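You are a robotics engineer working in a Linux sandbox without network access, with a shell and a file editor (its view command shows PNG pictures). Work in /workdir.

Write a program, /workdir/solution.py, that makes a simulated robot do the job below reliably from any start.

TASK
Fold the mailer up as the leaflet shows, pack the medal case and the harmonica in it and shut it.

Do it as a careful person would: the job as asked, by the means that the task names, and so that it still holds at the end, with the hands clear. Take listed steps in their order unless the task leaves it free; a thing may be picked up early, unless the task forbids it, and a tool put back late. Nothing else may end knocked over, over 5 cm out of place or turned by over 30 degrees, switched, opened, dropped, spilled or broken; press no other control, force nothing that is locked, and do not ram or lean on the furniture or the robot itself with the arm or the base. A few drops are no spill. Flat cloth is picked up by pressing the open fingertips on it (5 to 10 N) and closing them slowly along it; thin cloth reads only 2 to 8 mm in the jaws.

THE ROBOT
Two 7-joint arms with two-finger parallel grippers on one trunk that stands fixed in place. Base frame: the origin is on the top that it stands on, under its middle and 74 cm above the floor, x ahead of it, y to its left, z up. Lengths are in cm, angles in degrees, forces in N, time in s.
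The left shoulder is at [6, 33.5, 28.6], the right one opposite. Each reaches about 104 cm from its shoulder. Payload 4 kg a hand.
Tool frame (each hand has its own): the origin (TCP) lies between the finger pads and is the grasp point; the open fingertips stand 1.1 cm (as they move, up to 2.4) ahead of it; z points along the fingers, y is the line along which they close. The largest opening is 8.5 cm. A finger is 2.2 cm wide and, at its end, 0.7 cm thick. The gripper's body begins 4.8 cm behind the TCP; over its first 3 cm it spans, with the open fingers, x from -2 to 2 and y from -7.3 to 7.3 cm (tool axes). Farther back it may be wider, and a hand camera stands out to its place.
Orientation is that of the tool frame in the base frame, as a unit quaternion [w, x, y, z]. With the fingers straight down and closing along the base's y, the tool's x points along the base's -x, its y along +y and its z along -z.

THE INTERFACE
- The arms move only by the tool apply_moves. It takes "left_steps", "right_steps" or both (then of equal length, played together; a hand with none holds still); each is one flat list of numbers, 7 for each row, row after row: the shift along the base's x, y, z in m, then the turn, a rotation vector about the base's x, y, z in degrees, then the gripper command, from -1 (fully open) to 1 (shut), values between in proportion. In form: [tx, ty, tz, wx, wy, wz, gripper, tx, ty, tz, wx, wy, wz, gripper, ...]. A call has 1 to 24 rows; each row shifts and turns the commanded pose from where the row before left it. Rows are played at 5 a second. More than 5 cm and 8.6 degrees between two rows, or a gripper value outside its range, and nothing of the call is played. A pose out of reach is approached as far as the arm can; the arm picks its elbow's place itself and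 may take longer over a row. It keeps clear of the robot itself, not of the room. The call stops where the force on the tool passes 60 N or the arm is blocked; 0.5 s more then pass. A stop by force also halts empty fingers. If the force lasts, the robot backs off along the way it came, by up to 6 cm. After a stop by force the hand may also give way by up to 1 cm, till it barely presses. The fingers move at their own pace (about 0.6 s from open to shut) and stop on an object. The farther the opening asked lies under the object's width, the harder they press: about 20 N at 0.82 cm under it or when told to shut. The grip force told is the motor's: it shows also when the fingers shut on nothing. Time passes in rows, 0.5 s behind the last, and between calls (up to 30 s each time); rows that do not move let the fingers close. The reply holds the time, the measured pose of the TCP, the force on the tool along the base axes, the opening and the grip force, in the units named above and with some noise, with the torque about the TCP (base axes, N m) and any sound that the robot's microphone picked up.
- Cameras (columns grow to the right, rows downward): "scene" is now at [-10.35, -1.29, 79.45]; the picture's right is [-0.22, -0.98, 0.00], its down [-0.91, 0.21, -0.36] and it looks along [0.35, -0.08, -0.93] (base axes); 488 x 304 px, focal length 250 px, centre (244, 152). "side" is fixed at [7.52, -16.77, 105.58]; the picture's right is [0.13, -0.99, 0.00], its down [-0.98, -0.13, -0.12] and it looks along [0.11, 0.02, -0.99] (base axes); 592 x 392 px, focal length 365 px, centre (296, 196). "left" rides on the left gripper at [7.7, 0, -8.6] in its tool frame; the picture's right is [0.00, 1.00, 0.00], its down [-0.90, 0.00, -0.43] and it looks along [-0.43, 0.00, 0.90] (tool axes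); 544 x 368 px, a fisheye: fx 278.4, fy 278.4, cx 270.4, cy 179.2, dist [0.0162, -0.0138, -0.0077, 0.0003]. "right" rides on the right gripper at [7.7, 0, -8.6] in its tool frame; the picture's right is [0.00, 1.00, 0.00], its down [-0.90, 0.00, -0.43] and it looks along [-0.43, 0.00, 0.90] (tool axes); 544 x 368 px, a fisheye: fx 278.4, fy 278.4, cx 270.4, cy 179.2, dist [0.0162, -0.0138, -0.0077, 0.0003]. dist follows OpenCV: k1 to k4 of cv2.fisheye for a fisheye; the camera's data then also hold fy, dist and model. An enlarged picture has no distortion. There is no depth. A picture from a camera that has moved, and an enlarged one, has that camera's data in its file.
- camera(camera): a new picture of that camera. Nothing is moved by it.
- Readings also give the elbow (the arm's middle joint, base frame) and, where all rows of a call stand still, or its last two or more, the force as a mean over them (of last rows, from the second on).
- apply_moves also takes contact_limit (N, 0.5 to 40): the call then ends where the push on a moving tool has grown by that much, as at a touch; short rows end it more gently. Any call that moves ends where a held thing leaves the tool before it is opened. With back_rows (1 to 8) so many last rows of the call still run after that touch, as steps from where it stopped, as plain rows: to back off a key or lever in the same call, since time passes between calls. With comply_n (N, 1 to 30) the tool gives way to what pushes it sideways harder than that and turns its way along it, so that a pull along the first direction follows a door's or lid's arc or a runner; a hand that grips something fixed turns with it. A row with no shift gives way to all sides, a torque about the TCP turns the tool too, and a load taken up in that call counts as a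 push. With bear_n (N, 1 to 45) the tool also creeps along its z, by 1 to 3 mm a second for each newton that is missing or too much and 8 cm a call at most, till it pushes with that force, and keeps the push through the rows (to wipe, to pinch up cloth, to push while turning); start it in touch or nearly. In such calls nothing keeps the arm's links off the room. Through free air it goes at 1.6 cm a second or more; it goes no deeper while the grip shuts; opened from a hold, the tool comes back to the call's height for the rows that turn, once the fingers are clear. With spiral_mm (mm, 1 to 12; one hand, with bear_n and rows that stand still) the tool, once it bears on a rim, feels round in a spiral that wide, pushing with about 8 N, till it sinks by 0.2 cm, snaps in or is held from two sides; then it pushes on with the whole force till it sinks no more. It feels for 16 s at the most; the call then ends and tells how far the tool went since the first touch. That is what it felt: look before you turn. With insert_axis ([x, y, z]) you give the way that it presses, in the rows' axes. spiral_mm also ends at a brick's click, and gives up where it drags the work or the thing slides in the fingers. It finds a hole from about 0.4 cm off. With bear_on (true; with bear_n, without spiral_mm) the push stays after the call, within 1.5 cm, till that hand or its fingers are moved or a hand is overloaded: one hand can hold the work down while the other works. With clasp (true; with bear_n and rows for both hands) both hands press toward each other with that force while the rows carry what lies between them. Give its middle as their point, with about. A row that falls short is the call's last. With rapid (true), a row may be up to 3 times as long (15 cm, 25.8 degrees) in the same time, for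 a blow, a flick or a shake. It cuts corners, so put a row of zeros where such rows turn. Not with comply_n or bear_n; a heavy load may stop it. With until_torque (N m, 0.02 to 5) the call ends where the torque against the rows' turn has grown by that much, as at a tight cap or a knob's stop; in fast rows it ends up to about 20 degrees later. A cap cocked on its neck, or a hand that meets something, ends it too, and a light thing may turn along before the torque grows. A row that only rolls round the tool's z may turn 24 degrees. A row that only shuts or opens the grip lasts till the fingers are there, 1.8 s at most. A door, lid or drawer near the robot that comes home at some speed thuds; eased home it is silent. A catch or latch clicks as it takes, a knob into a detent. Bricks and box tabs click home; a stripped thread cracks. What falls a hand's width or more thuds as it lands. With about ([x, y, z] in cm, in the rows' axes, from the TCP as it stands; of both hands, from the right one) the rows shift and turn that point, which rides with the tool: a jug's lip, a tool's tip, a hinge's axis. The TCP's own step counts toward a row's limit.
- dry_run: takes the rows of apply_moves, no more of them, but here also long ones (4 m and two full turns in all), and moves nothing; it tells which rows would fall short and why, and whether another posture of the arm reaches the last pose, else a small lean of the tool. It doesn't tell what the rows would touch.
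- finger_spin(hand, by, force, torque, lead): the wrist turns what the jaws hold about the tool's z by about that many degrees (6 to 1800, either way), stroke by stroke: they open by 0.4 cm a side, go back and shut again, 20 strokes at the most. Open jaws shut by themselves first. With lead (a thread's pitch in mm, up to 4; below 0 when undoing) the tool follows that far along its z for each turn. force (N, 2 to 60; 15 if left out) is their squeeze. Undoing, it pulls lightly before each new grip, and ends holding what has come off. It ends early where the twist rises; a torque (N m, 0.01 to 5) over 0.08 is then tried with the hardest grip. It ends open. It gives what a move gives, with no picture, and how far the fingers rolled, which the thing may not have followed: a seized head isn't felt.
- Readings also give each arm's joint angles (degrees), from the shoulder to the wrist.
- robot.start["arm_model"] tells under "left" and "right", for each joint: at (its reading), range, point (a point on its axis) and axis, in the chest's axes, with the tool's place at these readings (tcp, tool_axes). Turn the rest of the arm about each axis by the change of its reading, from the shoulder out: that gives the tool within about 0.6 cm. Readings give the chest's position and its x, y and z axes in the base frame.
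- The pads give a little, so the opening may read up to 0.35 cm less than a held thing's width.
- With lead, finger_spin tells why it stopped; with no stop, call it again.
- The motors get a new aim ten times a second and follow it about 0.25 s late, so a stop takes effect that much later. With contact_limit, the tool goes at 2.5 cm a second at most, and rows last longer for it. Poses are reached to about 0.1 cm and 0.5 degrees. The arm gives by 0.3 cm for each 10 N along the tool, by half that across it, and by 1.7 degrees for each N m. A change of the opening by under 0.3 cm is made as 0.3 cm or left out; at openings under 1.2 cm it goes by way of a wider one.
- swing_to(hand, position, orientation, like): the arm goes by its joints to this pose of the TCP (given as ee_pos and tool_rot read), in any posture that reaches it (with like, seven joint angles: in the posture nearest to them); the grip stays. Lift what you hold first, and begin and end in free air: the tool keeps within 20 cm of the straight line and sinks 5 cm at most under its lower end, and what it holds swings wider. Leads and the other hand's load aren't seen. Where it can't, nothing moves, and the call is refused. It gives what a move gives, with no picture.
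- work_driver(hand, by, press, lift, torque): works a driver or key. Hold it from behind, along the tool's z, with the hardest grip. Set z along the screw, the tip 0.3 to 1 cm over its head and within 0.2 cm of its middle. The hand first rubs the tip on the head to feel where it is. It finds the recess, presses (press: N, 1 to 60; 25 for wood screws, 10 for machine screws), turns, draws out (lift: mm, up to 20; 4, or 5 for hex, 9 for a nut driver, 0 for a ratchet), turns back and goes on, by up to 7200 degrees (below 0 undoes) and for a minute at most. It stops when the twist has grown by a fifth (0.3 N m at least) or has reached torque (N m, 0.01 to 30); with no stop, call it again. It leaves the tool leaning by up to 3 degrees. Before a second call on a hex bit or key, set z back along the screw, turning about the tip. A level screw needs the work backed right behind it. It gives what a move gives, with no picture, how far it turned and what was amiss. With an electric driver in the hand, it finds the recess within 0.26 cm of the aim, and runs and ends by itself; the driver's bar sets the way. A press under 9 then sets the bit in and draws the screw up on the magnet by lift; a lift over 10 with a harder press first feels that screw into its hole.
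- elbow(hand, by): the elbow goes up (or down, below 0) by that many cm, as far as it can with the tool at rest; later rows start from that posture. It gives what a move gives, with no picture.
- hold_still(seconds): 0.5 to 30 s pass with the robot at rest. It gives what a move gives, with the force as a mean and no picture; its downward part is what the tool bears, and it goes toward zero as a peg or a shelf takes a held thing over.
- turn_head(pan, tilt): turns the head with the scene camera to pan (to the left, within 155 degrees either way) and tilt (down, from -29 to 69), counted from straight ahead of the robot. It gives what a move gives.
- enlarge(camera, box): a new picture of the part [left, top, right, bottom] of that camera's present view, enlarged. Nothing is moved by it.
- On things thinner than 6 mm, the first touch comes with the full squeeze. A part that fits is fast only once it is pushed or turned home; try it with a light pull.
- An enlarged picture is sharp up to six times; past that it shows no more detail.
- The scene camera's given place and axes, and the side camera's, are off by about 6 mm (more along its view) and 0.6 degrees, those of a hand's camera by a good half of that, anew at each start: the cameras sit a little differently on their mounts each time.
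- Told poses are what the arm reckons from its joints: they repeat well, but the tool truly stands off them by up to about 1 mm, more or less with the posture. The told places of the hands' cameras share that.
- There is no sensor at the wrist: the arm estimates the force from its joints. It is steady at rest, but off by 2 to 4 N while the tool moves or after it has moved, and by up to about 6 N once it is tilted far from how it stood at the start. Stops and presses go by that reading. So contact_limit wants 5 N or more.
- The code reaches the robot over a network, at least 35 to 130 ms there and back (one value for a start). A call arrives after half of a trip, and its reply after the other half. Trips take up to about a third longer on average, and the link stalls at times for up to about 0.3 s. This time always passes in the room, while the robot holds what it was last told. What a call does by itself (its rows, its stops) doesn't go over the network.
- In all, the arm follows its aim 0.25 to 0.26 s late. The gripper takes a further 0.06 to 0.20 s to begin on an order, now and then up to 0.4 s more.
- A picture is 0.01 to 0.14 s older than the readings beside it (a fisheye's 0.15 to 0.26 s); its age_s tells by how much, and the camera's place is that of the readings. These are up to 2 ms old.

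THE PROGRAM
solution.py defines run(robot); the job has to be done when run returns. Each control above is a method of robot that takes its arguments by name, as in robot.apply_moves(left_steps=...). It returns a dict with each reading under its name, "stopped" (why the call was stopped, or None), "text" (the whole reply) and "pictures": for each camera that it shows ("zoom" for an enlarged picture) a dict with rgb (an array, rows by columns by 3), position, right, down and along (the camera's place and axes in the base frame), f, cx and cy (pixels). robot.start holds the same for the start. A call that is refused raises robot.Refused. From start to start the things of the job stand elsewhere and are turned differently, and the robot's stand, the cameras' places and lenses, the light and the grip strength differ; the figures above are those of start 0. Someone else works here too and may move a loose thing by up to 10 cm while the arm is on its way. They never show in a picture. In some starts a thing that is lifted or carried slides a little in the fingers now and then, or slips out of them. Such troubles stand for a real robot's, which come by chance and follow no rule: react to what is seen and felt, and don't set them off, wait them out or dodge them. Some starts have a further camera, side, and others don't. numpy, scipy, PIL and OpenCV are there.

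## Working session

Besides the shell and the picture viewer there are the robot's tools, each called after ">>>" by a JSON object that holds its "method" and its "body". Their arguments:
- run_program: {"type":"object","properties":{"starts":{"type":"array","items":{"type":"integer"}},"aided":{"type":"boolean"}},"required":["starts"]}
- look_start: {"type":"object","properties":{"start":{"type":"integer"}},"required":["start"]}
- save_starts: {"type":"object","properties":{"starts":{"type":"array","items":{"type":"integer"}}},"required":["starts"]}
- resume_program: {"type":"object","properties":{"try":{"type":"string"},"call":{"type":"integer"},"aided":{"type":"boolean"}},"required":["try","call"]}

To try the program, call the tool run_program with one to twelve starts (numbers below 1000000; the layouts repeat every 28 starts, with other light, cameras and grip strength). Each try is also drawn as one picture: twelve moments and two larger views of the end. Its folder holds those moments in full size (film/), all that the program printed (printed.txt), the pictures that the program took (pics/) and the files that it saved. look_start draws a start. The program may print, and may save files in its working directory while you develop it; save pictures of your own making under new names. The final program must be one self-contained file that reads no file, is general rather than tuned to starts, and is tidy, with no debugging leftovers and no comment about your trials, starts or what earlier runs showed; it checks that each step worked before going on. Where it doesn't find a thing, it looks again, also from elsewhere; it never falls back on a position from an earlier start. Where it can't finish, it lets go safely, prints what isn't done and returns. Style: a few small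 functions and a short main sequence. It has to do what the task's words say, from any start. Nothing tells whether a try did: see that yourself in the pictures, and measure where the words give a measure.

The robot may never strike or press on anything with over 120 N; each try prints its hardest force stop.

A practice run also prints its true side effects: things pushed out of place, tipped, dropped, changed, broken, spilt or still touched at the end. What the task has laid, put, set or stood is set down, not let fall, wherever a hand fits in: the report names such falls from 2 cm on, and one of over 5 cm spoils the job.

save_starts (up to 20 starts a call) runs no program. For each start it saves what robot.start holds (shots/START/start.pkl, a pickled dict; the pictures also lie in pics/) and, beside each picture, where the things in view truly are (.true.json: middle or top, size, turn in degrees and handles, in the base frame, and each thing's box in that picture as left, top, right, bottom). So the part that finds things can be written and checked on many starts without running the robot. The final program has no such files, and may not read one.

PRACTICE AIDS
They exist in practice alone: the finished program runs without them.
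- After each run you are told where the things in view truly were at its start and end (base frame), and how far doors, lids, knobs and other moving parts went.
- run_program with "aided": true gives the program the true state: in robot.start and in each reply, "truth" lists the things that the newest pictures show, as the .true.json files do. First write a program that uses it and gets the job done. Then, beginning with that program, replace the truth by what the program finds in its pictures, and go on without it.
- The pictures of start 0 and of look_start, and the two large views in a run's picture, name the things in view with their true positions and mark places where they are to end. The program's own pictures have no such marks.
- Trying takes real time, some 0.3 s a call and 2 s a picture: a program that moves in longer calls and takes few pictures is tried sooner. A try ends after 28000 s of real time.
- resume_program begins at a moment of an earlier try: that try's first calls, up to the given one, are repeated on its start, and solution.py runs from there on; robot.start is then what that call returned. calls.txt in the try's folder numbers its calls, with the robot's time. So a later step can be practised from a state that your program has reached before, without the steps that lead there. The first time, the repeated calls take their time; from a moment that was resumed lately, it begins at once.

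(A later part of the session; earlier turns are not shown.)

```bash
cd /workdir; cat dev/eye.py dev/items.py
```

```text
def hiding(arms):
    """Balls over all of the robot that can stand in a camera's way."""
    bases = [ball for hand in SIDE for ball in chain(shoulder(hand) * (1, 1, 0), shoulder(hand), 4.7)]
    return arms.balls("left") + arms.balls("right") + bases + chain((0, 0, 0), (0, 0, 11), 4.7) + chain((2.5, 0, 15), (-13, 0, 62), 3.1)


def camera_error(picture, seen, box):
    """How far the camera stands off its told place (in its own axes) and is turned, if the mailer seen so lies at box."""
    turn = wrap(box.yaw - seen["yaw"])
    place = box.at(0, 0) + spin(turn) @ (picture["position"] - frame_of(seen).at(0, 0)) / seen["size"]
    return vec(*[(place - picture["position"]) @ picture[axis] for axis in AXES], turn)


class Eye:
    """Keeps what the cameras have shown of the table, the mailer and the two items."""

    def __init__(self, arms):
        self.arms, self.places, self.stands = arms, {}, []
        self.errors = {camera: np.zeros(4) for camera in ("scene", *SIDE)}
        self.mailer = {"x": 15.0, "y": 0.0, "yaw": 0.0, "size": 1.0}

    def picture(self, camera, bounds=None):
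        """A new picture, enlarged on these bounds if any, with the camera's error taken out as far as it is known."""
        if camera in SIDE:
            self.arms.wait(0.5)
        if bounds is None:
            picture = self.arms.call("camera", camera=camera)["pictures"][camera]
        else:
            spots = np.column_stack(project(self.wide, np.array(list(itertools.product(*bounds, [0])))))
            box = np.clip([spots.min(axis=0), spots.max(axis=0)], 0, self.wide["rgb"].shape[1::-1]).astype(int)
            picture = self.arms.call("enlarge", camera=camera, box=box.ravel().tolist())["pictures"]["zoom"]
        *offset, turn = self.errors[camera]
        place = picture["position"] + sum(by * picture[axis] for by, axis in zip(offset, AXES))
        return {**picture, **{axis: spin(turn) @ picture[axis] for axis in AXES}, "position": place, "robot": hiding(self.arms)}

    def look_round(self, x=14):
        """Pictures by the head, and by each hand both ways from beside its arm's base."""
        pictures = [self.picture("scene")]
        for camera, hand in itertools.product((160, -20), SIDE):
            self.arms.glide(hand, aside(hand, camera, x))
            pictures.append(self.picture(hand))
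        return pictures + [self.picture("scene")]

    def survey(self):
        self.arms.call("turn_head", pan=0, tilt=69)
        pictures = self.look_round()
        self.wide = pictures[0]
        self.mailer, _ = fit_mailer(self.wide, self.mailer, 180)
        plans = [Plan(picture, (-40, 70), (-80, 80), 0.5) for picture in pictures]
        self.map, table = plans[0], np.any([plan.table() for plan in plans], axis=0)
        self.bare = ndimage.distance_transform_edt(table) * self.map.cell
        unknown = self.map.hidden & ~np.any([plan.seen for plan in plans], axis=0)
        free = table | unknown | (mailer_mask(self.map, self.mailer)[..., 0] > 0.5)
        self.arms.room, behind = (self.free_room(free, way) for way in (1, -1))
        crowded = (table & (self.map.x > self.arms.room + 5)).sum() * self.map.cell ** 2 > 50
        x = self.arms.room + 1 if crowded else behind - 1
        self.stands = [ball for z in range(2, 27, 3) for ball in chain((x, -70, z), (x, 50, z), 1, 41)]
        for name in SIZE:
            self.find(name, pictures)
        return self.box()

    def free_room(self, free, way):
        """The x up to which the table is free ahead (1) or behind (-1)."""
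        lane, ahead = abs(self.map.y[0] + 12) < 28, way * (self.map.x - 8)
        blocked = ndimage.binary_opening(~free, np.ones((int(14 / self.map.cell), 1))) & (ahead > 0)
        return 8 + way * (np.median(np.where(blocked, ahead, np.inf).min(axis=0)[lane & blocked.any(axis=0)]) + 1)

    def is_bare(self, place, radius):
        return self.bare[tuple(((place.at(0, 0)[:2] - self.map.corner) / self.map.cell).astype(int))] > radius

    def expect(self, state):
        self.mailer.update(state)
        self.arms.scenery = self.stands + mailer_balls(self.mailer)

    def box(self, guess=None, creases=None, camera="scene"):
        """Look at the mailer, and measure the walls and the lid that stand and these creases, each within its range."""
        self.mailer.update({"x": guess.x, "y": guess.y, "yaw": guess.yaw} if guess else {})
        creases = {**{name: self.mailer[name] + vec(-9, 10) for name in ("front", "back", "lid") if name in self.mailer}, **(creases or {})}
        for attempt in tries("the mailer is not seen", 5):
            before, close = frame_of(self.mailer), camera == "scene" and attempt != 2
            picture = self.picture(camera, window(self.wide["position"], self.mailer, 4, creases) if close else None)
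            state, match = fit_mailer(picture, self.mailer, 180 if attempt == 2 else 30, creases)
            if match > 0.45:
                self.expect(state)
                if frame_of(state).near(before, 2.5, 6):
                    return frame_of(state)

    def angle(self, crease, low=-15, high=120):
        self.box(creases={crease: (low, high)})
        return self.mailer[crease]

    def calibrate(self):
        """Each hand looks at the flat blank from two opposite rolls, whose errors cancel; that sets all cameras right."""
        for _ in tries("the mailer does not lie still"):
            before, views = self.box(), []
            for hand in SIDE:
                tip = vec(max(before.x, 20), np.clip(before.y, -10, 10), 18)
                for turn in (90 * SIDE[hand], -90 * SIDE[hand]):
                    self.arms.reach(hand, (tip, aim(bearing(hand, tip) + turn), 0), 18)
                    views.append((hand, self.picture(hand)))
                self.arms.rest(hand, 18)
            views.append(("scene", self.picture("scene", window(self.wide["position"], self.mailer, 4))))
            fits = [fit_mailer(picture, self.mailer, 6, size=True)[0] for _, picture in views]
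            if frame_of(fits[-1]).near(before, 0.6, 1.5):
                break
        middles = [p["position"] + (frame_of(s).at(0, 0) - p["position"]) / s["size"] for (_, p), s in zip(views[:-1], fits)]
        box = Frame(*np.mean(middles, axis=0)[:2], before.yaw + np.mean([wrap(s["yaw"] - before.yaw) for s in fits]))
        self.arms.room += box.x - before.x
        for camera in self.errors:
            self.errors[camera] += np.mean([camera_error(p, s, box) for (name, p), s in zip(views, fits) if name == camera], axis=0)
        return self.box(box)

    def find(self, name, pictures=None):
        """Search the whole table for the item, and again from other places and farther out if it is not seen."""
        for attempt in tries(f"the {name} is not seen"):
            fits = [fit_item(p, name, (-12, 32 + 5 * attempt), (-76, 76)) for p in pictures or self.look_round((14, 24, 2)[attempt])]
            self.places[name], match = max(fits, key=lambda fit: fit[1] - max(fit[0].x - 31, 0) / 25)
            if match > 0.28:
                return
            pictures = None

    def sees(self, name, camera, place, reach=16, z=0.0):
        """Whether that camera shows the item about that place; if so, its place is noted."""
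        bounds = place.x + vec(-reach, reach), place.y + vec(-reach, reach)
        picture = self.picture(camera, bounds if camera == "scene" else None)
        found, match = max((fit_item(picture, name, *bounds, z, by_edges) for by_edges in (False, True)), key=lambda fit: fit[1])
        if match > 0.15:
            self.places[name] = found
        return match > 0.15


GRIP_HEIGHT = {"medal case": 0.3, "harmonica": 0.6}
PACKING_GRIPS = {"medal case": [(0, (lean, 0)) for lean in (12, 16, 8, 20)], "harmonica": [(0, (lean, 0)) for lean in range(-12, 29, 4)]}
ANY_GRIP = list(itertools.product((0, -12, 12), itertools.product(range(-48, 37, 4), (0, -10, 10, -20, 20))))
SQUEEZE = -1.3


def grip_pose(item, place, lean, spare=3.0, lift=0.0):
    """Across the item, with the camera toward the place's u and the hand leaning toward u and v."""
    gap = SIZE[item][1] + spare
    return place.pose(0, 0, GRIP_HEIGHT[item] + vec(1.1, gap / 2) @ abs(np.sin(np.radians(lean))) + lift, 0, *lean, gap)


def room_for(hand, pose, obstacles):
    """The hand's clearance there and a little higher; below 0 if the arm cannot take the pose."""
    if not easy(hand, *pose[:2]) or stretch(hand, *raised(pose, 15)[:2]) > 69 or abs(roll(hand, pose)) > 150:
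        return -1
    return min(clearance(hand, raised(pose, by), obstacles) for by in (0, 4))


def grips(item, place, ways, obstacles, least=1.6):
    """Hand, place turned the way that its camera is to look, and lean, of all grips that fit; the best first."""
    merits = {}
    for hand, turn, (skew, lean) in itertools.product(SIDE, (0, 180), ways):
        turned = place.beyond(0, 0, turn + skew)
        room = room_for(hand, grip_pose(item, turned, lean), obstacles[hand])
        if room > least:
            askew = abs(lean[0]) / 40 + abs(lean[1]) * SIZE[item][1] / 45 + abs(skew) / 12
            merits[hand, turned, lean] = min(room, 3) - askew - abs(place.y - 33 * SIDE[hand]) / 200
    return sorted(merits, key=merits.get, reverse=True)


def pick_up(arms, eye, item, hand, place, lean):
    """Whether the item has been lifted; it may lie elsewhere by now, or be missed."""
    before = eye.places[item]
    arms.reach(hand, grip_pose(item, place, lean, lift=4), 9)
    if not eye.sees(item, hand, before):
        return False
    found = eye.places[item]
    turn = wrap(2 * (found.yaw - before.yaw)) / 2
    place = Frame(found.x, found.y, place.yaw + turn)
    if not found.near(before, 3.5) or abs(turn) > 20 or room_for(hand, grip_pose(item, place, lean), arms.obstacles(hand)) < 0:
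        return False
    arms.go(hand, *[grip_pose(item, place, lean, lift=z) for z in (4, 2.5)], step=2)
    if arms.go(hand, grip_pose(item, place, lean), step=0.5, contact_limit=12):
        arms.go(hand, *[grip_pose(item, place, lean, SQUEEZE)] * 4, step=0.3, go_on=True)
    arms.go(hand, arms.pose(hand, 3 * UP), step=1)
    return arms.laden(hand)


def set_down(arms, hand, item, place, lean, height=0.0, spare=1.6):
    arms.go(hand, grip_pose(item, place, lean, SQUEEZE, height + 2), step=1)
    arms.go(hand, grip_pose(item, place, lean, SQUEEZE, height - 0.1), step=0.3, contact_limit=7)
    arms.go(hand, *[arms.pose(hand, gap=SIZE[item][1] + spare)] * 4)


def in_the_way(place, turned, margin=0):
    """Whether the blank will sweep over the place; it needs more room where it has to be turned round."""
    ends = place.at(-4.5, 0), place.at(4.5, 0)
    return any(-35 - margin < y < 32 + margin or turned and y > 0 and np.hypot(x - 22, y) < 39 + margin for x, y, _ in ends)


def within_reach(arms, item, choices):
    return (grip for grip in choices if arms.can_reach(grip[0], grip_pose(item, *grip[1:])))


def parking_plan(arms, eye, item, turned, obstacles):
    """A grip, and a bare spot out of the way where that grip can leave the item so that it is easy to pack later."""
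    place, other = eye.places[item], next(eye.places[name] for name in SIZE if name != item)
    spots = [Frame(x, y, 0) for x in range(4, 29, 2) for y in range(-66, 67, 2)]
    spots = [p.beyond(0, 0, yaw) for p in spots if eye.is_bare(p, 6.5) and not p.near(other, 14) for yaw in range(0, 360, 30)]
    spots = sorted((p for p in spots if not in_the_way(p, turned, 2)), key=lambda p: np.hypot(p.x - 24, p.y) + abs(p.y - place.y) / 2)
    for hand, way, lean in within_reach(arms, item, grips(item, place, ANY_GRIP, obstacles, 0.7)):
        for spot in spots:
            pose = grip_pose(item, spot, lean)
            if room_for(hand, pose, obstacles[hand]) > 1.8 and grips(item, spot, PACKING_GRIPS[item], obstacles, 2)[2:] and arms.can_reach(hand, pose):
                return (hand, way, lean), spot
    raise Trouble(f"there is no way to put the {item} aside")


def packing_grip(arms, eye, item, turned=False):
    """Put the item aside, if need be, till it lies out of the way and fit to be packed; the grip for that."""
    for _ in tries(f"the {item} is not put aside", 6):
        obstacles = {hand: arms.obstacles(hand) for hand in SIDE}
        if not in_the_way(eye.places[item], turned):
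            for grip in within_reach(arms, item, grips(item, eye.places[item], PACKING_GRIPS[item], obstacles)):
                return grip
        (hand, way, lean), spot = parking_plan(arms, eye, item, turned, obstacles)
        if pick_up(arms, eye, item, hand, way, lean) and arms.reach(hand, grip_pose(item, spot, lean, SQUEEZE, 3), 4):
            set_down(arms, hand, item, spot, lean)
            arms.go(hand, grip_pose(item, spot, lean, lift=4), step=1)
            eye.places[item] = spot
        seen = eye.sees(item, hand, eye.places[item])
        arms.rest(hand, 9)
        if not seen:
            eye.find(item)


def packed_place(item, hand, box, lean):
    """Place, lean, height and spare opening: the case on the floor, and the harmonica across it, as no hand fits beside it."""
    if item == "medal case":
        return box.beyond(0.3, 0, 180), (12, 0), CARD, 1.6
    return box.beyond(-1.9, 0, -90 * SIDE[hand]), lean, CARD + SIZE["medal case"][2], 0.9


def lower_into(arms, eye, item, hand, lean):
    """Carry the item over the box and see how it sits in the fingers; set it down, unless it is lost on the way."""
    for _ in tries("the box does not stand still"):
        box = eye.box()
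        place, lean, height, spare = packed_place(item, hand, box, lean)
        front, above = by_the_front(box, grip_pose(item, place, lean, SQUEEZE), 0)
        beside = front[0] + (2, 20 * SIDE[hand], -4), *front[1:]
        carried = arms.reach(hand, unfolded(hand, beside, bearing(hand, beside[0])), 4) and arms.reach(hand, front, 10.6)
        if not carried or eye.box().near(box, 0.6, 3):
            break
    if arms.laden(hand) and arms.go(hand, above, step=2.5):
        if eye.sees(item, hand, place, 9, 7.3) and (seen := eye.places[item]).near(place, 3):
            place = Frame(2 * place.x - seen.x, 2 * place.y - seen.y, place.yaw)
        set_down(arms, hand, item, place, lean, height, spare)
        arms.snap('set down')
    leave(arms, hand, box, 0)
    return height


def put_in(arms, eye, item):
    for _ in tries(f"the {item} is not packed", 5):
        hand, way, lean = packing_grip(arms, eye, item)
        height = 0
        if pick_up(arms, eye, item, hand, way, lean):
            height = lower_into(arms, eye, item, hand, lean)
        else:
            arms.rest(hand, 9)
        if not eye.sees(item, "scene", eye.box(), 12, height):
            eye.find(item)
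        if eye.places[item].near(eye.box(), 6):
            return
```

```bash
cd /workdir; cat dev/steps.py dev/lid.py
```

```text
def blend(a, b, count=12):
    return [Frame(a.x + k * (b.x - a.x), a.y + k * (b.y - a.y), a.yaw + k * wrap(b.yaw - a.yaw), a.side) for k in np.linspace(0, 1, count)]


def by_finger(pose, other_toward):
    """The pose that puts one finger's tip, not the middle, at the place; the other finger lies toward that point."""
    tip, rot, gap = pose
    return tip + np.sign(rot[:, 1] @ (other_toward - tip)) * gap / 2 * rot[:, 1], rot, gap


def drag(arms, hand, poses):
    """Press the open fingertips on the card and slide it over the table; it follows only in part."""
    arms.hold(hand, poses[0], 12, 22)
    arms.go(hand, *poses[1:], step=1.2, bear_n=22)
    arms.lift(hand)


def flap_pose(hand, box, u=0, gap=OPEN):
    pose = box.of(hand).pose(u, 19.5, CARD, 90, gap=gap)
    return pose if easy(hand, *pose[:2]) else unfolded(hand, pose, box.yaw - 90 * SIDE[hand])


def drag_poses(hand, way, lid_up):
    """Where to press while the blank goes that way, clear of the post and of what stands up."""
    if not lid_up:
        ahead = max(14.5 - min(f.x for f in way), 0)
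        return [Frame(f.x + ahead, f.y, 0).of(hand).pose(0, 0, CARD, -90, gap=OPEN) for f in way]
    if way[0].x < 6:
        return [flap_pose(hand, f, -1, 7) for f in way]
    return [Frame(f.x + max(7 - way[0].x, -3), f.y - 4.5, 0).pose(0, 0, CARD, -160, gap=OPEN) for f in way]


def hold_flap(arms, hand, box):
    arms.hold(hand, flap_pose(hand, box), 9, 38)


def hold_middle(arms, hand, box):
    arms.hold(hand, own_side(box).pose(2.5 if abs(box.yaw) > 90 else 1, -6.5, CARD, 30, gap=OPEN), 12, 38)


def let_go(arms, hand, box, outward=0):
    arms.insist(hand, arms.pose(hand, 1.5 * UP), arms.pose(hand, (0, outward * SIDE[hand], 2)), go_on=False)
    arms.rest(hand)


def behind_lid(box, deg, r, lag=0.0, camera=0, lean=0):
    out, up = polar(r, deg)
    return box.pose(HALF_U + out + 1.1, 0, up - lag, camera, lean)


def rising(top):
    """The angles through which a pad drags a flat flap's edge up: slowly at first, so that it grips."""
    return 0, 0, 0, 0, 1, 2, 4, 6, *range(9, top + 1, 3)


def hold_lid(arms, hand, box):
    arms.hold(hand, box.pose(15.5, 1, CARD, 180, gap=OPEN), 9, 38)


def prise_tuck(arms, box):
    """Drag the flat tuck's edge up; it then stays far enough off the table for a finger to catch it from below."""
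    crease = box.beyond(LONG - TUCK, -4)
    arms.reach("right", behind_lid(crease, 0, TUCK + 0.8), 12)
    arms.go("right", *[behind_lid(crease, a, TUCK - 0.9) for a in rising(48)], step=0.6, go_on=True)
    arms.snap('t48')
    arms.go("right", *[behind_lid(crease, a, TUCK + 0.8) for a in (48, 25, 0)], step=1, go_on=True)


def lift_lid(arms, box, start):
    """Take the lid over by the tuck's edge as far as the post allows; it stays up at less than half of that."""
    top = np.interp(HALF_U + box.at(0, 0) @ spin(box.yaw)[:, 0], (2, 5.3, 16), (40, 88, 120))
    f, first = box.beyond(0, -1.5), max(start, 3.4)
    way = [behind_lid(f, a, LONG - 0.75, 1.3, 180, np.interp(a, (60, 110), (0, 18))) for a in (first, *np.linspace(first, top, 26))]
    arms.reach("right", behind_lid(f, first, LONG + 1, 1.3, 180), 12 if start < 5 else 24)
    arms.go("right", *way[:10], step=0.8, go_on=True)
    arms.snap('lid41')
    arms.go("right", *way[10:], step=1.6, go_on=True)
    arms.snap('lid top')
    arms.wait(8)
    arms.go("right", *way[:11:-1], raised(way[12], 6), step=3.5, go_on=True)
    arms.snap('lid')
    arms.rest("right", 24)


def own_side(box):
    """The box's frame with v toward the right of the table."""
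    return Frame(box.x, box.y, box.yaw, -1 if abs(box.yaw) < 90 else 1)


def handle_pose(f, gap=0.0):
    return f.pose(-HALF_U, 5.5, 2.9, -90, gap=gap)


def at_front_wall(f, deg, r, lag=0.0, lean=-6.0, gap=4.0):
    """The outer pad's tip on the front wall, which stands at deg, so far from its crease."""
    out, up = polar(r, deg)
    return by_finger(f.pose(-HALF_U - out, 5.5, up - lag, -90, lean, gap=gap), f.at(20, 0))


def lift_front_wall(arms, f):
    """Drag the flat front wall's edge up with one pad, catch it with the pad's face, and end pinching it upright."""
    arms.reach("right", at_front_wall(f, 0, WALL + 0.8), 10)
    arms.go("right", *[at_front_wall(f, a, WALL - 1.1) for a in rising(39)], step=0.6, go_on=True)
    arms.snap('fw39')
    arms.go("right", *[at_front_wall(f, a, WALL + 0.8, lag) for a, lag in ((39, 0), (28, 0), (17, 1.4))], step=1, go_on=True)
    arms.snap('fw17')
    push = [at_front_wall(f, a, WALL - np.interp(a, (20, 60), (0.4, 0)), np.interp(a, (50, 88), (1.3, 3.37)), np.interp(a, (30, 70), (-6, 0)),
                          np.interp(a, (50, 88), (4, 2))) for a in (17, 20, *range(23, 89, 5))]
    arms.go("right", *push, handle_pose(f, 0.3), *[handle_pose(f)] * 3, step=0.6, go_on=True)
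    arms.snap('pinched')


def carry(arms, hand, grip, *stations):
    frames = [f for a, b in zip(stations, stations[1:]) for f in blend(a, b)]
    return arms.insist(hand, *map(grip, frames), step=1.5, turn=5, go_on=False)


def let_go_of_front_wall(arms, f):
    way = [at_front_wall(f, a, r, lean=0, gap=gap) for a, r, gap in ((86, 2.9, 1.5), (60, 3.3, 5), (24, 7, 5))]
    arms.insist("right", *way, step=1.5, go_on=False)
    arms.rest("right")


def crease_front_wall(arms, box):
    """Fold the front wall far past upright, so that it stays up when it springs back."""
    f = box.beyond(0, -4)
    way = [at_front_wall(f, a, r, lean=0) for a, r in ((18, 7.2), (28, 4.6), (60, 4.2), (86, 5.1), (105, 5.2), (125, 5.2), (141, 5), (150, 5))]
    arms.reach("left", way[0], 10)
    arms.go("left", *way[1:], step=0.7, go_on=True)
    arms.wait(11)
    arms.snap('fw over')
    arms.go("left", *way[:2:-1], *[at_front_wall(f, 55, 5, lag, 0) for lag in (0, -6)], step=1.2, go_on=True)
    arms.snap('fw')
    arms.rest("left")


def crease_back_wall(arms, box, start):
    """Take the lid over by its edge, and press the back wall far past upright from behind."""
    up = [behind_lid(box, a, LONG - 0.4, 1.8) for a in np.arange(start, 121, 4)]
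    over = [behind_lid(box, *p) for p in ((122, 16), (122, 7.5), (135, 6.6), (146.5, 6))]
    arms.reach("left", behind_lid(box, start, LONG + 1.3, 1.8), 12 if start == 0 else 26)
    arms.go("left", *up, *over, step=1.6, go_on=True)
    arms.wait(11)
    arms.snap('bw over')
    arms.go("left", *over[::-1], *[behind_lid(box, a, LONG - 0.4, 1.8) for a in range(120, 69, -10)], behind_lid(box, 70, 29), step=2, go_on=True)
    arms.snap('bw')
    arms.rest("left", 27)


def by_the_front(box, pose, slant):
    """Two poses on the way down to this one that keep the hand off the upright lid."""
    return [(np.append(pose[0][:2], z) + box.at(-by, 0) - box.at(0, 0), *pose[1:]) for by, z in ((4.5, 9), (slant, 7.8))]


def enter(arms, hand, box, pose, slant=1.3):
    front, above = by_the_front(box, pose, slant)
    arms.reach(hand, front, OVER_LID)
    arms.go(hand, above, pose, step=2.5, go_on=True)


def leave(arms, hand, box, slant=1.3):
    arms.insist(hand, *by_the_front(box, arms.pose(hand), slant)[::-1], step=2.5, go_on=False)
    arms.rest(hand, OVER_LID)


def hold_floor(arms, hand, box):
    enter(arms, hand, box, box.of(hand).pose(-2.3, 9.3, CARD + 0.5, 180, 7.5, gap=OPEN))
    arms.press(hand, 38)


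EAR_WAY = [(-3.3, 16), (-3.3, 13.1), (-1.25, 13.1), (1, 12.9), (2.5, 11.5), (3.4, 9.6), (4, 7.7), (3.3, 6.0), (2.3, 5.4)]


def ear_pose(hand, box, end, inward, v, z=2.9):
    """A shut finger by the front (end -1) or back (end 1) ear; at the back the hand leans out, under the lid's wing."""
    f = box.of(hand)
    if end > 0:
        return unfolded(hand, f.pose(5.8 - inward, v, z, 180, 0, 58), box.yaw, int(np.interp(inward, (-2, 2), (-16, 0))))
    return unfolded(hand, f.pose(inward - 5.8, v + 0.6, z, 180), box.yaw, -3)


def fold_ear(arms, hand, box, end):
    """Fold the ear far in; then stroke its top edge inward, which sets its wall upright again."""
    way = [ear_pose(hand, box, end, *p) for p in EAR_WAY]
    arms.reach(hand, way[0], 13)
    arms.go(hand, *way[1:], step=1, go_on=True)
    arms.snap('ear155')
    arms.wait(8)
    arms.go(hand, *way[:4:-1], *[ear_pose(hand, box, end, *p) for p in ((3.4, 12), (3.4, 12, 8.5), (2.1, 8, 8.5))], step=1.5, go_on=True)
    low = 5.85 + 0.1 * end
    arms.go(hand, *[ear_pose(hand, box, end, d, 8, z) for d, z in [(2.1, low + 0.55)] * 2 + [(3.9, low)] * 2], step=0.5, go_on=True)
    arms.go(hand, ear_pose(hand, box, end, 3.9, 8, 8.5), ear_pose(hand, box, end, 2.2, 16, 8.5), go_on=True)
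    arms.snap('ear')
    arms.rest(hand)


def edge_pose(crease, length, deg, lag=0.0):
    """The outer pad at the edge of a flap that stands at deg; the crease's frame points out along the flat flap."""
    out, up = polar(length, deg)
    return by_finger(crease.pose(out, 0, up - lag, 90, 6, gap=4), crease.at(-20, 0))


def prise_inner_wall(arms, hand, box):
    """Drag the flat flap's edge up with the pad, let it spring back, and bend it farther with the pad's face."""
    crease = box.of(hand).beyond(0.6, 16.03, 90)
    arms.reach(hand, edge_pose(crease, WALL + 0.8, 0), 10)
    arms.go(hand, *[edge_pose(crease, WALL - 1.1, a) for a in rising(51)], step=0.6, go_on=True)
    arms.snap('p1')
    arms.go(hand, *[edge_pose(crease, WALL + 0.8, *p) for p in ((51, 0), (28, 0), (8, 0.8))], step=1, go_on=True)
    arms.go(hand, *[edge_pose(crease, WALL - 0.5, a, np.interp(a, (40, 65), (0.65, 1.6))) for a in (8, 8, 10, *range(15, 71, 5))], step=0.6, go_on=True)
    arms.snap('p3')
    arms.go(hand, *[edge_pose(crease, WALL + 0.8, a, 1.6) for a in (70, 50, 25)], step=1.5, go_on=True)
    arms.snap('p4')
    arms.rest(hand)


def straddle(hand, box, inner, inner_z, outer, outer_z):
    """The two pads' tips at these distances from the box's middle and these heights."""
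    lean, gap = azimuth((outer - inner, inner_z - outer_z)), np.hypot(outer - inner, inner_z - outer_z)
    return unfolded(hand, box.of(hand).pose(-0.3, (inner + outer) / 2, (inner_z + outer_z) / 2, 180, 0, lean, gap), box.yaw, -9)


SCOOP_WAY = [(23.5, 0.7, 10), (22.4, 0.7, 10), (21.4, 1.6, 14), (20.3, 3.1, 18), (19.1, 5.3, 18), (17.2, 6.9, 12)]
RAISE_WAY = [(14.9, 8.4, 15.5, 8.4), (12.5, 9.3, 14, 9.3), (10, 9.4, 13, 9.4), (7.3, 8.7, 11.5, 8.7), (5.8, 8.2, 8.45, 7.6)]
CRUSH_WAY = [(5.7, 7.8, 8.45, 7.1), (5.6, 7.2, 8.2, 6.6), (5.4, 6.7, 7.9, 6.25), *[(5.2, 6.7, 7.7, 6.25)] * 3]
STRADDLE_WAY = [(6, 6.3, 8.4, 7.1), (6.4, 6.2, 13, 7.3), (6.4, 6.2, 13, 5.2)]
CATCH_WAY = [(8, 10, 10, 10), (10.3, 9, 16.5, 8), (10.3, 7.2, 16.5, 3.4), (7.4, 7.2, 11.6, 4.9)]
WIPE_WAY = [(6.4, 6.2, 9.6, 5.6), (7.9, 6.45, 9.6, 5.95), (7.9, 5.1, 9.6, 5.1), (7.4, 3.5, 9.6, 3.5), (6.9, 0.9, 9.7, 0.9), (8.1, 0.9, 9.6, 0.9)]
PINCH_WAY = [(8.62, 0.9, 9.38, 0.9), *[(9, 0.9, 9, 0.9)] * 4, (9, 0.5, 9, 0.5), *[(7.3, 0.8, 10.7, 0.8)] * 3, (7.3, 8, 10.7, 8)]


def keep_lid_back(arms, hand, box):
    """Lean the holding hand on the lid, whose wing would else catch the side as that comes up."""
    tip, rot, gap = arms.pose(hand)
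    arms.go(hand, (tip, turned_by(*6 * spin(box.yaw)[:, 1]) @ rot, gap), turn=1.2, bear_n=32, bear_on=True)


def work_wall(arms, hand, box, way):
    for p in way:
        arms.insist(hand, straddle(hand, box, *p), step=0.5)
    arms.snap('part')


def raise_side(arms, hand, box):
    """Scoop the side up, and crush its top creases over the ears."""
    scoop = [unfolded(hand, box.of(hand).pose(-0.3, v, z, 180, 0, lean), box.yaw, -9) for v, z, lean in SCOOP_WAY]
    arms.reach(hand, scoop[0], 5)
    arms.go(hand, *scoop[1:], *[straddle(hand, box, *p) for p in RAISE_WAY], step=1, go_on=True)
    work_wall(arms, hand, box, CRUSH_WAY)


def roll_inner_wall(arms, hand, box):
    """Straddle the side and wipe its inner wall down; if a finger comes down on its top, the side is caught anew."""
    for attempt in tries(f"the {hand} inner wall is not rolled in"):
        work_wall(arms, hand, box, (CATCH_WAY if attempt else STRADDLE_WAY) + WIPE_WAY[:2])
        if arms.insist(hand, *[straddle(hand, box, *p) for p in WIPE_WAY[2:4]], step=0.5, contact_limit=38):
            return work_wall(arms, hand, box, WIPE_WAY[4:])


def seat_tabs(arms, hand, box):
    """Pinch the double wall, which brings its tabs over their slots, and press on its top."""
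    work_wall(arms, hand, box, PINCH_WAY)
    arms.go(hand, *[straddle(hand, box, 8.9, z, 8.9, z) for z in (8, 8, 8, 8, 6.9, 6.1, 6.1, 6.1, 8.5)], step=0.4, go_on=True)
    arms.snap('seated')


def side_grip(box, gap=0.0, z=0.9):
    return box.of("right").pose(-2.5, 9.0, z, 180, 4, gap=gap)


def take_wall(arms, hand, box):
    enter(arms, hand, box, side_grip(box, 3.4))
    arms.go(hand, *[side_grip(box)] * 4, go_on=True)


def let_go_of_wall(arms, hand, box):
    arms.lift(hand, 0.6)
    arms.insist(hand, *[side_grip(box, 3, 1.2)] * 3, go_on=False)
    leave(arms, hand, box)


def on_lid(deg, along, ahead=0.0):
    """u and z of a point so far up the lid, which stands at deg, and so far in front of it."""
    cos, sin = polar(1, deg)
    return HALF_U + along * cos - ahead * sin, WALL + 0.15 + along * sin + ahead * cos


def wing_pose(f, lid, v, front, rear=-2.0):
    """The hand level from the side, its camera below and its pads so far in front of the lid."""
    u, z = on_lid(lid, 7.6, (front + rear) / 2)
    (du, dz), (cos, sin) = polar(1, lid), polar(1, 6)
    inward, along = f.at(0, -1) - f.at(0, 0), f.at(du, 0, dz) - f.at(0, 0)
    camera, fingers = sin * inward - cos * along, cos * inward + sin * along
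    return f.at(u, v, z), np.column_stack([camera, np.cross(fingers, camera), fingers]), front - rear


WING_WAY = [(17, -2), (12, -2), (11.8, 0.8), (10.7, 2.9), (8.9, 3.7), (7, 3.6), (6.1, 2.8), (6.3, 1.2, -1.2)]


def half_level(f):
    return f.pose(3, 30, 20, 90, 0, 45)


def hem_pose(f, lid):
    return wing_pose(f, lid, 6.3, 0.15, 0.15)


def hem_wing(arms, hand, box, lid):
    """Fold the wing right over and pinch it flat to the lid, so that it springs back only to a little past square."""
    f = box.of(hand)
    arms.swing_aside(hand)
    arms.glide(hand, half_level(f))
    arms.call("elbow", hand=hand, by=40)
    arms.glide(hand, raised(wing_pose(f, lid, 24, -2), 4))
    arms.go(hand, *[wing_pose(f, lid, *p) for p in WING_WAY], step=1)
    arms.insist(hand, *[hem_pose(f, lid)] * 4)
    arms.snap('hem')


def let_go_of_wing(arms, hand, box, lid):
    f = box.of(hand)
    arms.insist(hand, *[wing_pose(f, lid, 6.3, 1.1, -2.2)] * 3)
    arms.snap('opened')
    arms.insist(hand, wing_pose(f, lid, 14, 1.1, -2.2), step=1)
    arms.glide(hand, raised(wing_pose(f, lid, 24, 1.1, -2.2), 5), half_level(f), aside(hand))
    arms.snap('wing done')


def tuck_pose(box, lid, deg, r=3.6):
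    """An upright finger's edge on the tuck, which is folded by deg."""
    u, z = on_lid(lid, LID + polar(r, deg)[0], polar(r, deg)[1])
    return box.pose(u - 1.25, 3, z, 0)


def shut_lid(arms, eye, box, lid):
    """The left hand steers the lid by its hem, while the right one folds the tuck, guides it in and keeps the lid down."""
    f = box.of("left")
    arms.insist("left", *[hem_pose(f, a) for a in np.linspace(lid, 145, 12)], step=1)
    arms.snap('145')
    eye.expect({"lid": 55})
    arms.reach("right", raised(tuck_pose(box, 145, 0, 3), 3), 22)
    arms.go("right", *[tuck_pose(box, 145, a) for a in (0, 20, 40, 55, 70, 85, 95, 105, 115)], step=1, go_on=True)
    arms.snap('tuck')
    way = [(149, 116), (153, 114), (157, 107)]
    arms.move({"left": [hem_pose(f, a) for a, _ in way], "right": [tuck_pose(box, *p, 3) for p in way]}, step=0.5, go_on=True)
    arms.snap('in')
    u, z = on_lid(157, 9, -0.15)
    arms.go("right", *[box.pose(*p, 0) for p in ((-8, 3, 9), (-8, 1, 13), (u - 1.1, 0, 13), (u - 1.1, 0, z + 0.9))], step=2, go_on=True)
    arms.snap('on top')
    let_go_of_wing(arms, "left", box, 157)


def press_lid(arms, box):
    arms.go("right", box.pose(-3.8, 0, 6.2, 0), step=0.4)
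    arms.wait(6)
    arms.go("right", box.pose(-3.8, 0, 12, 0), step=1)
    arms.rest("right")
```

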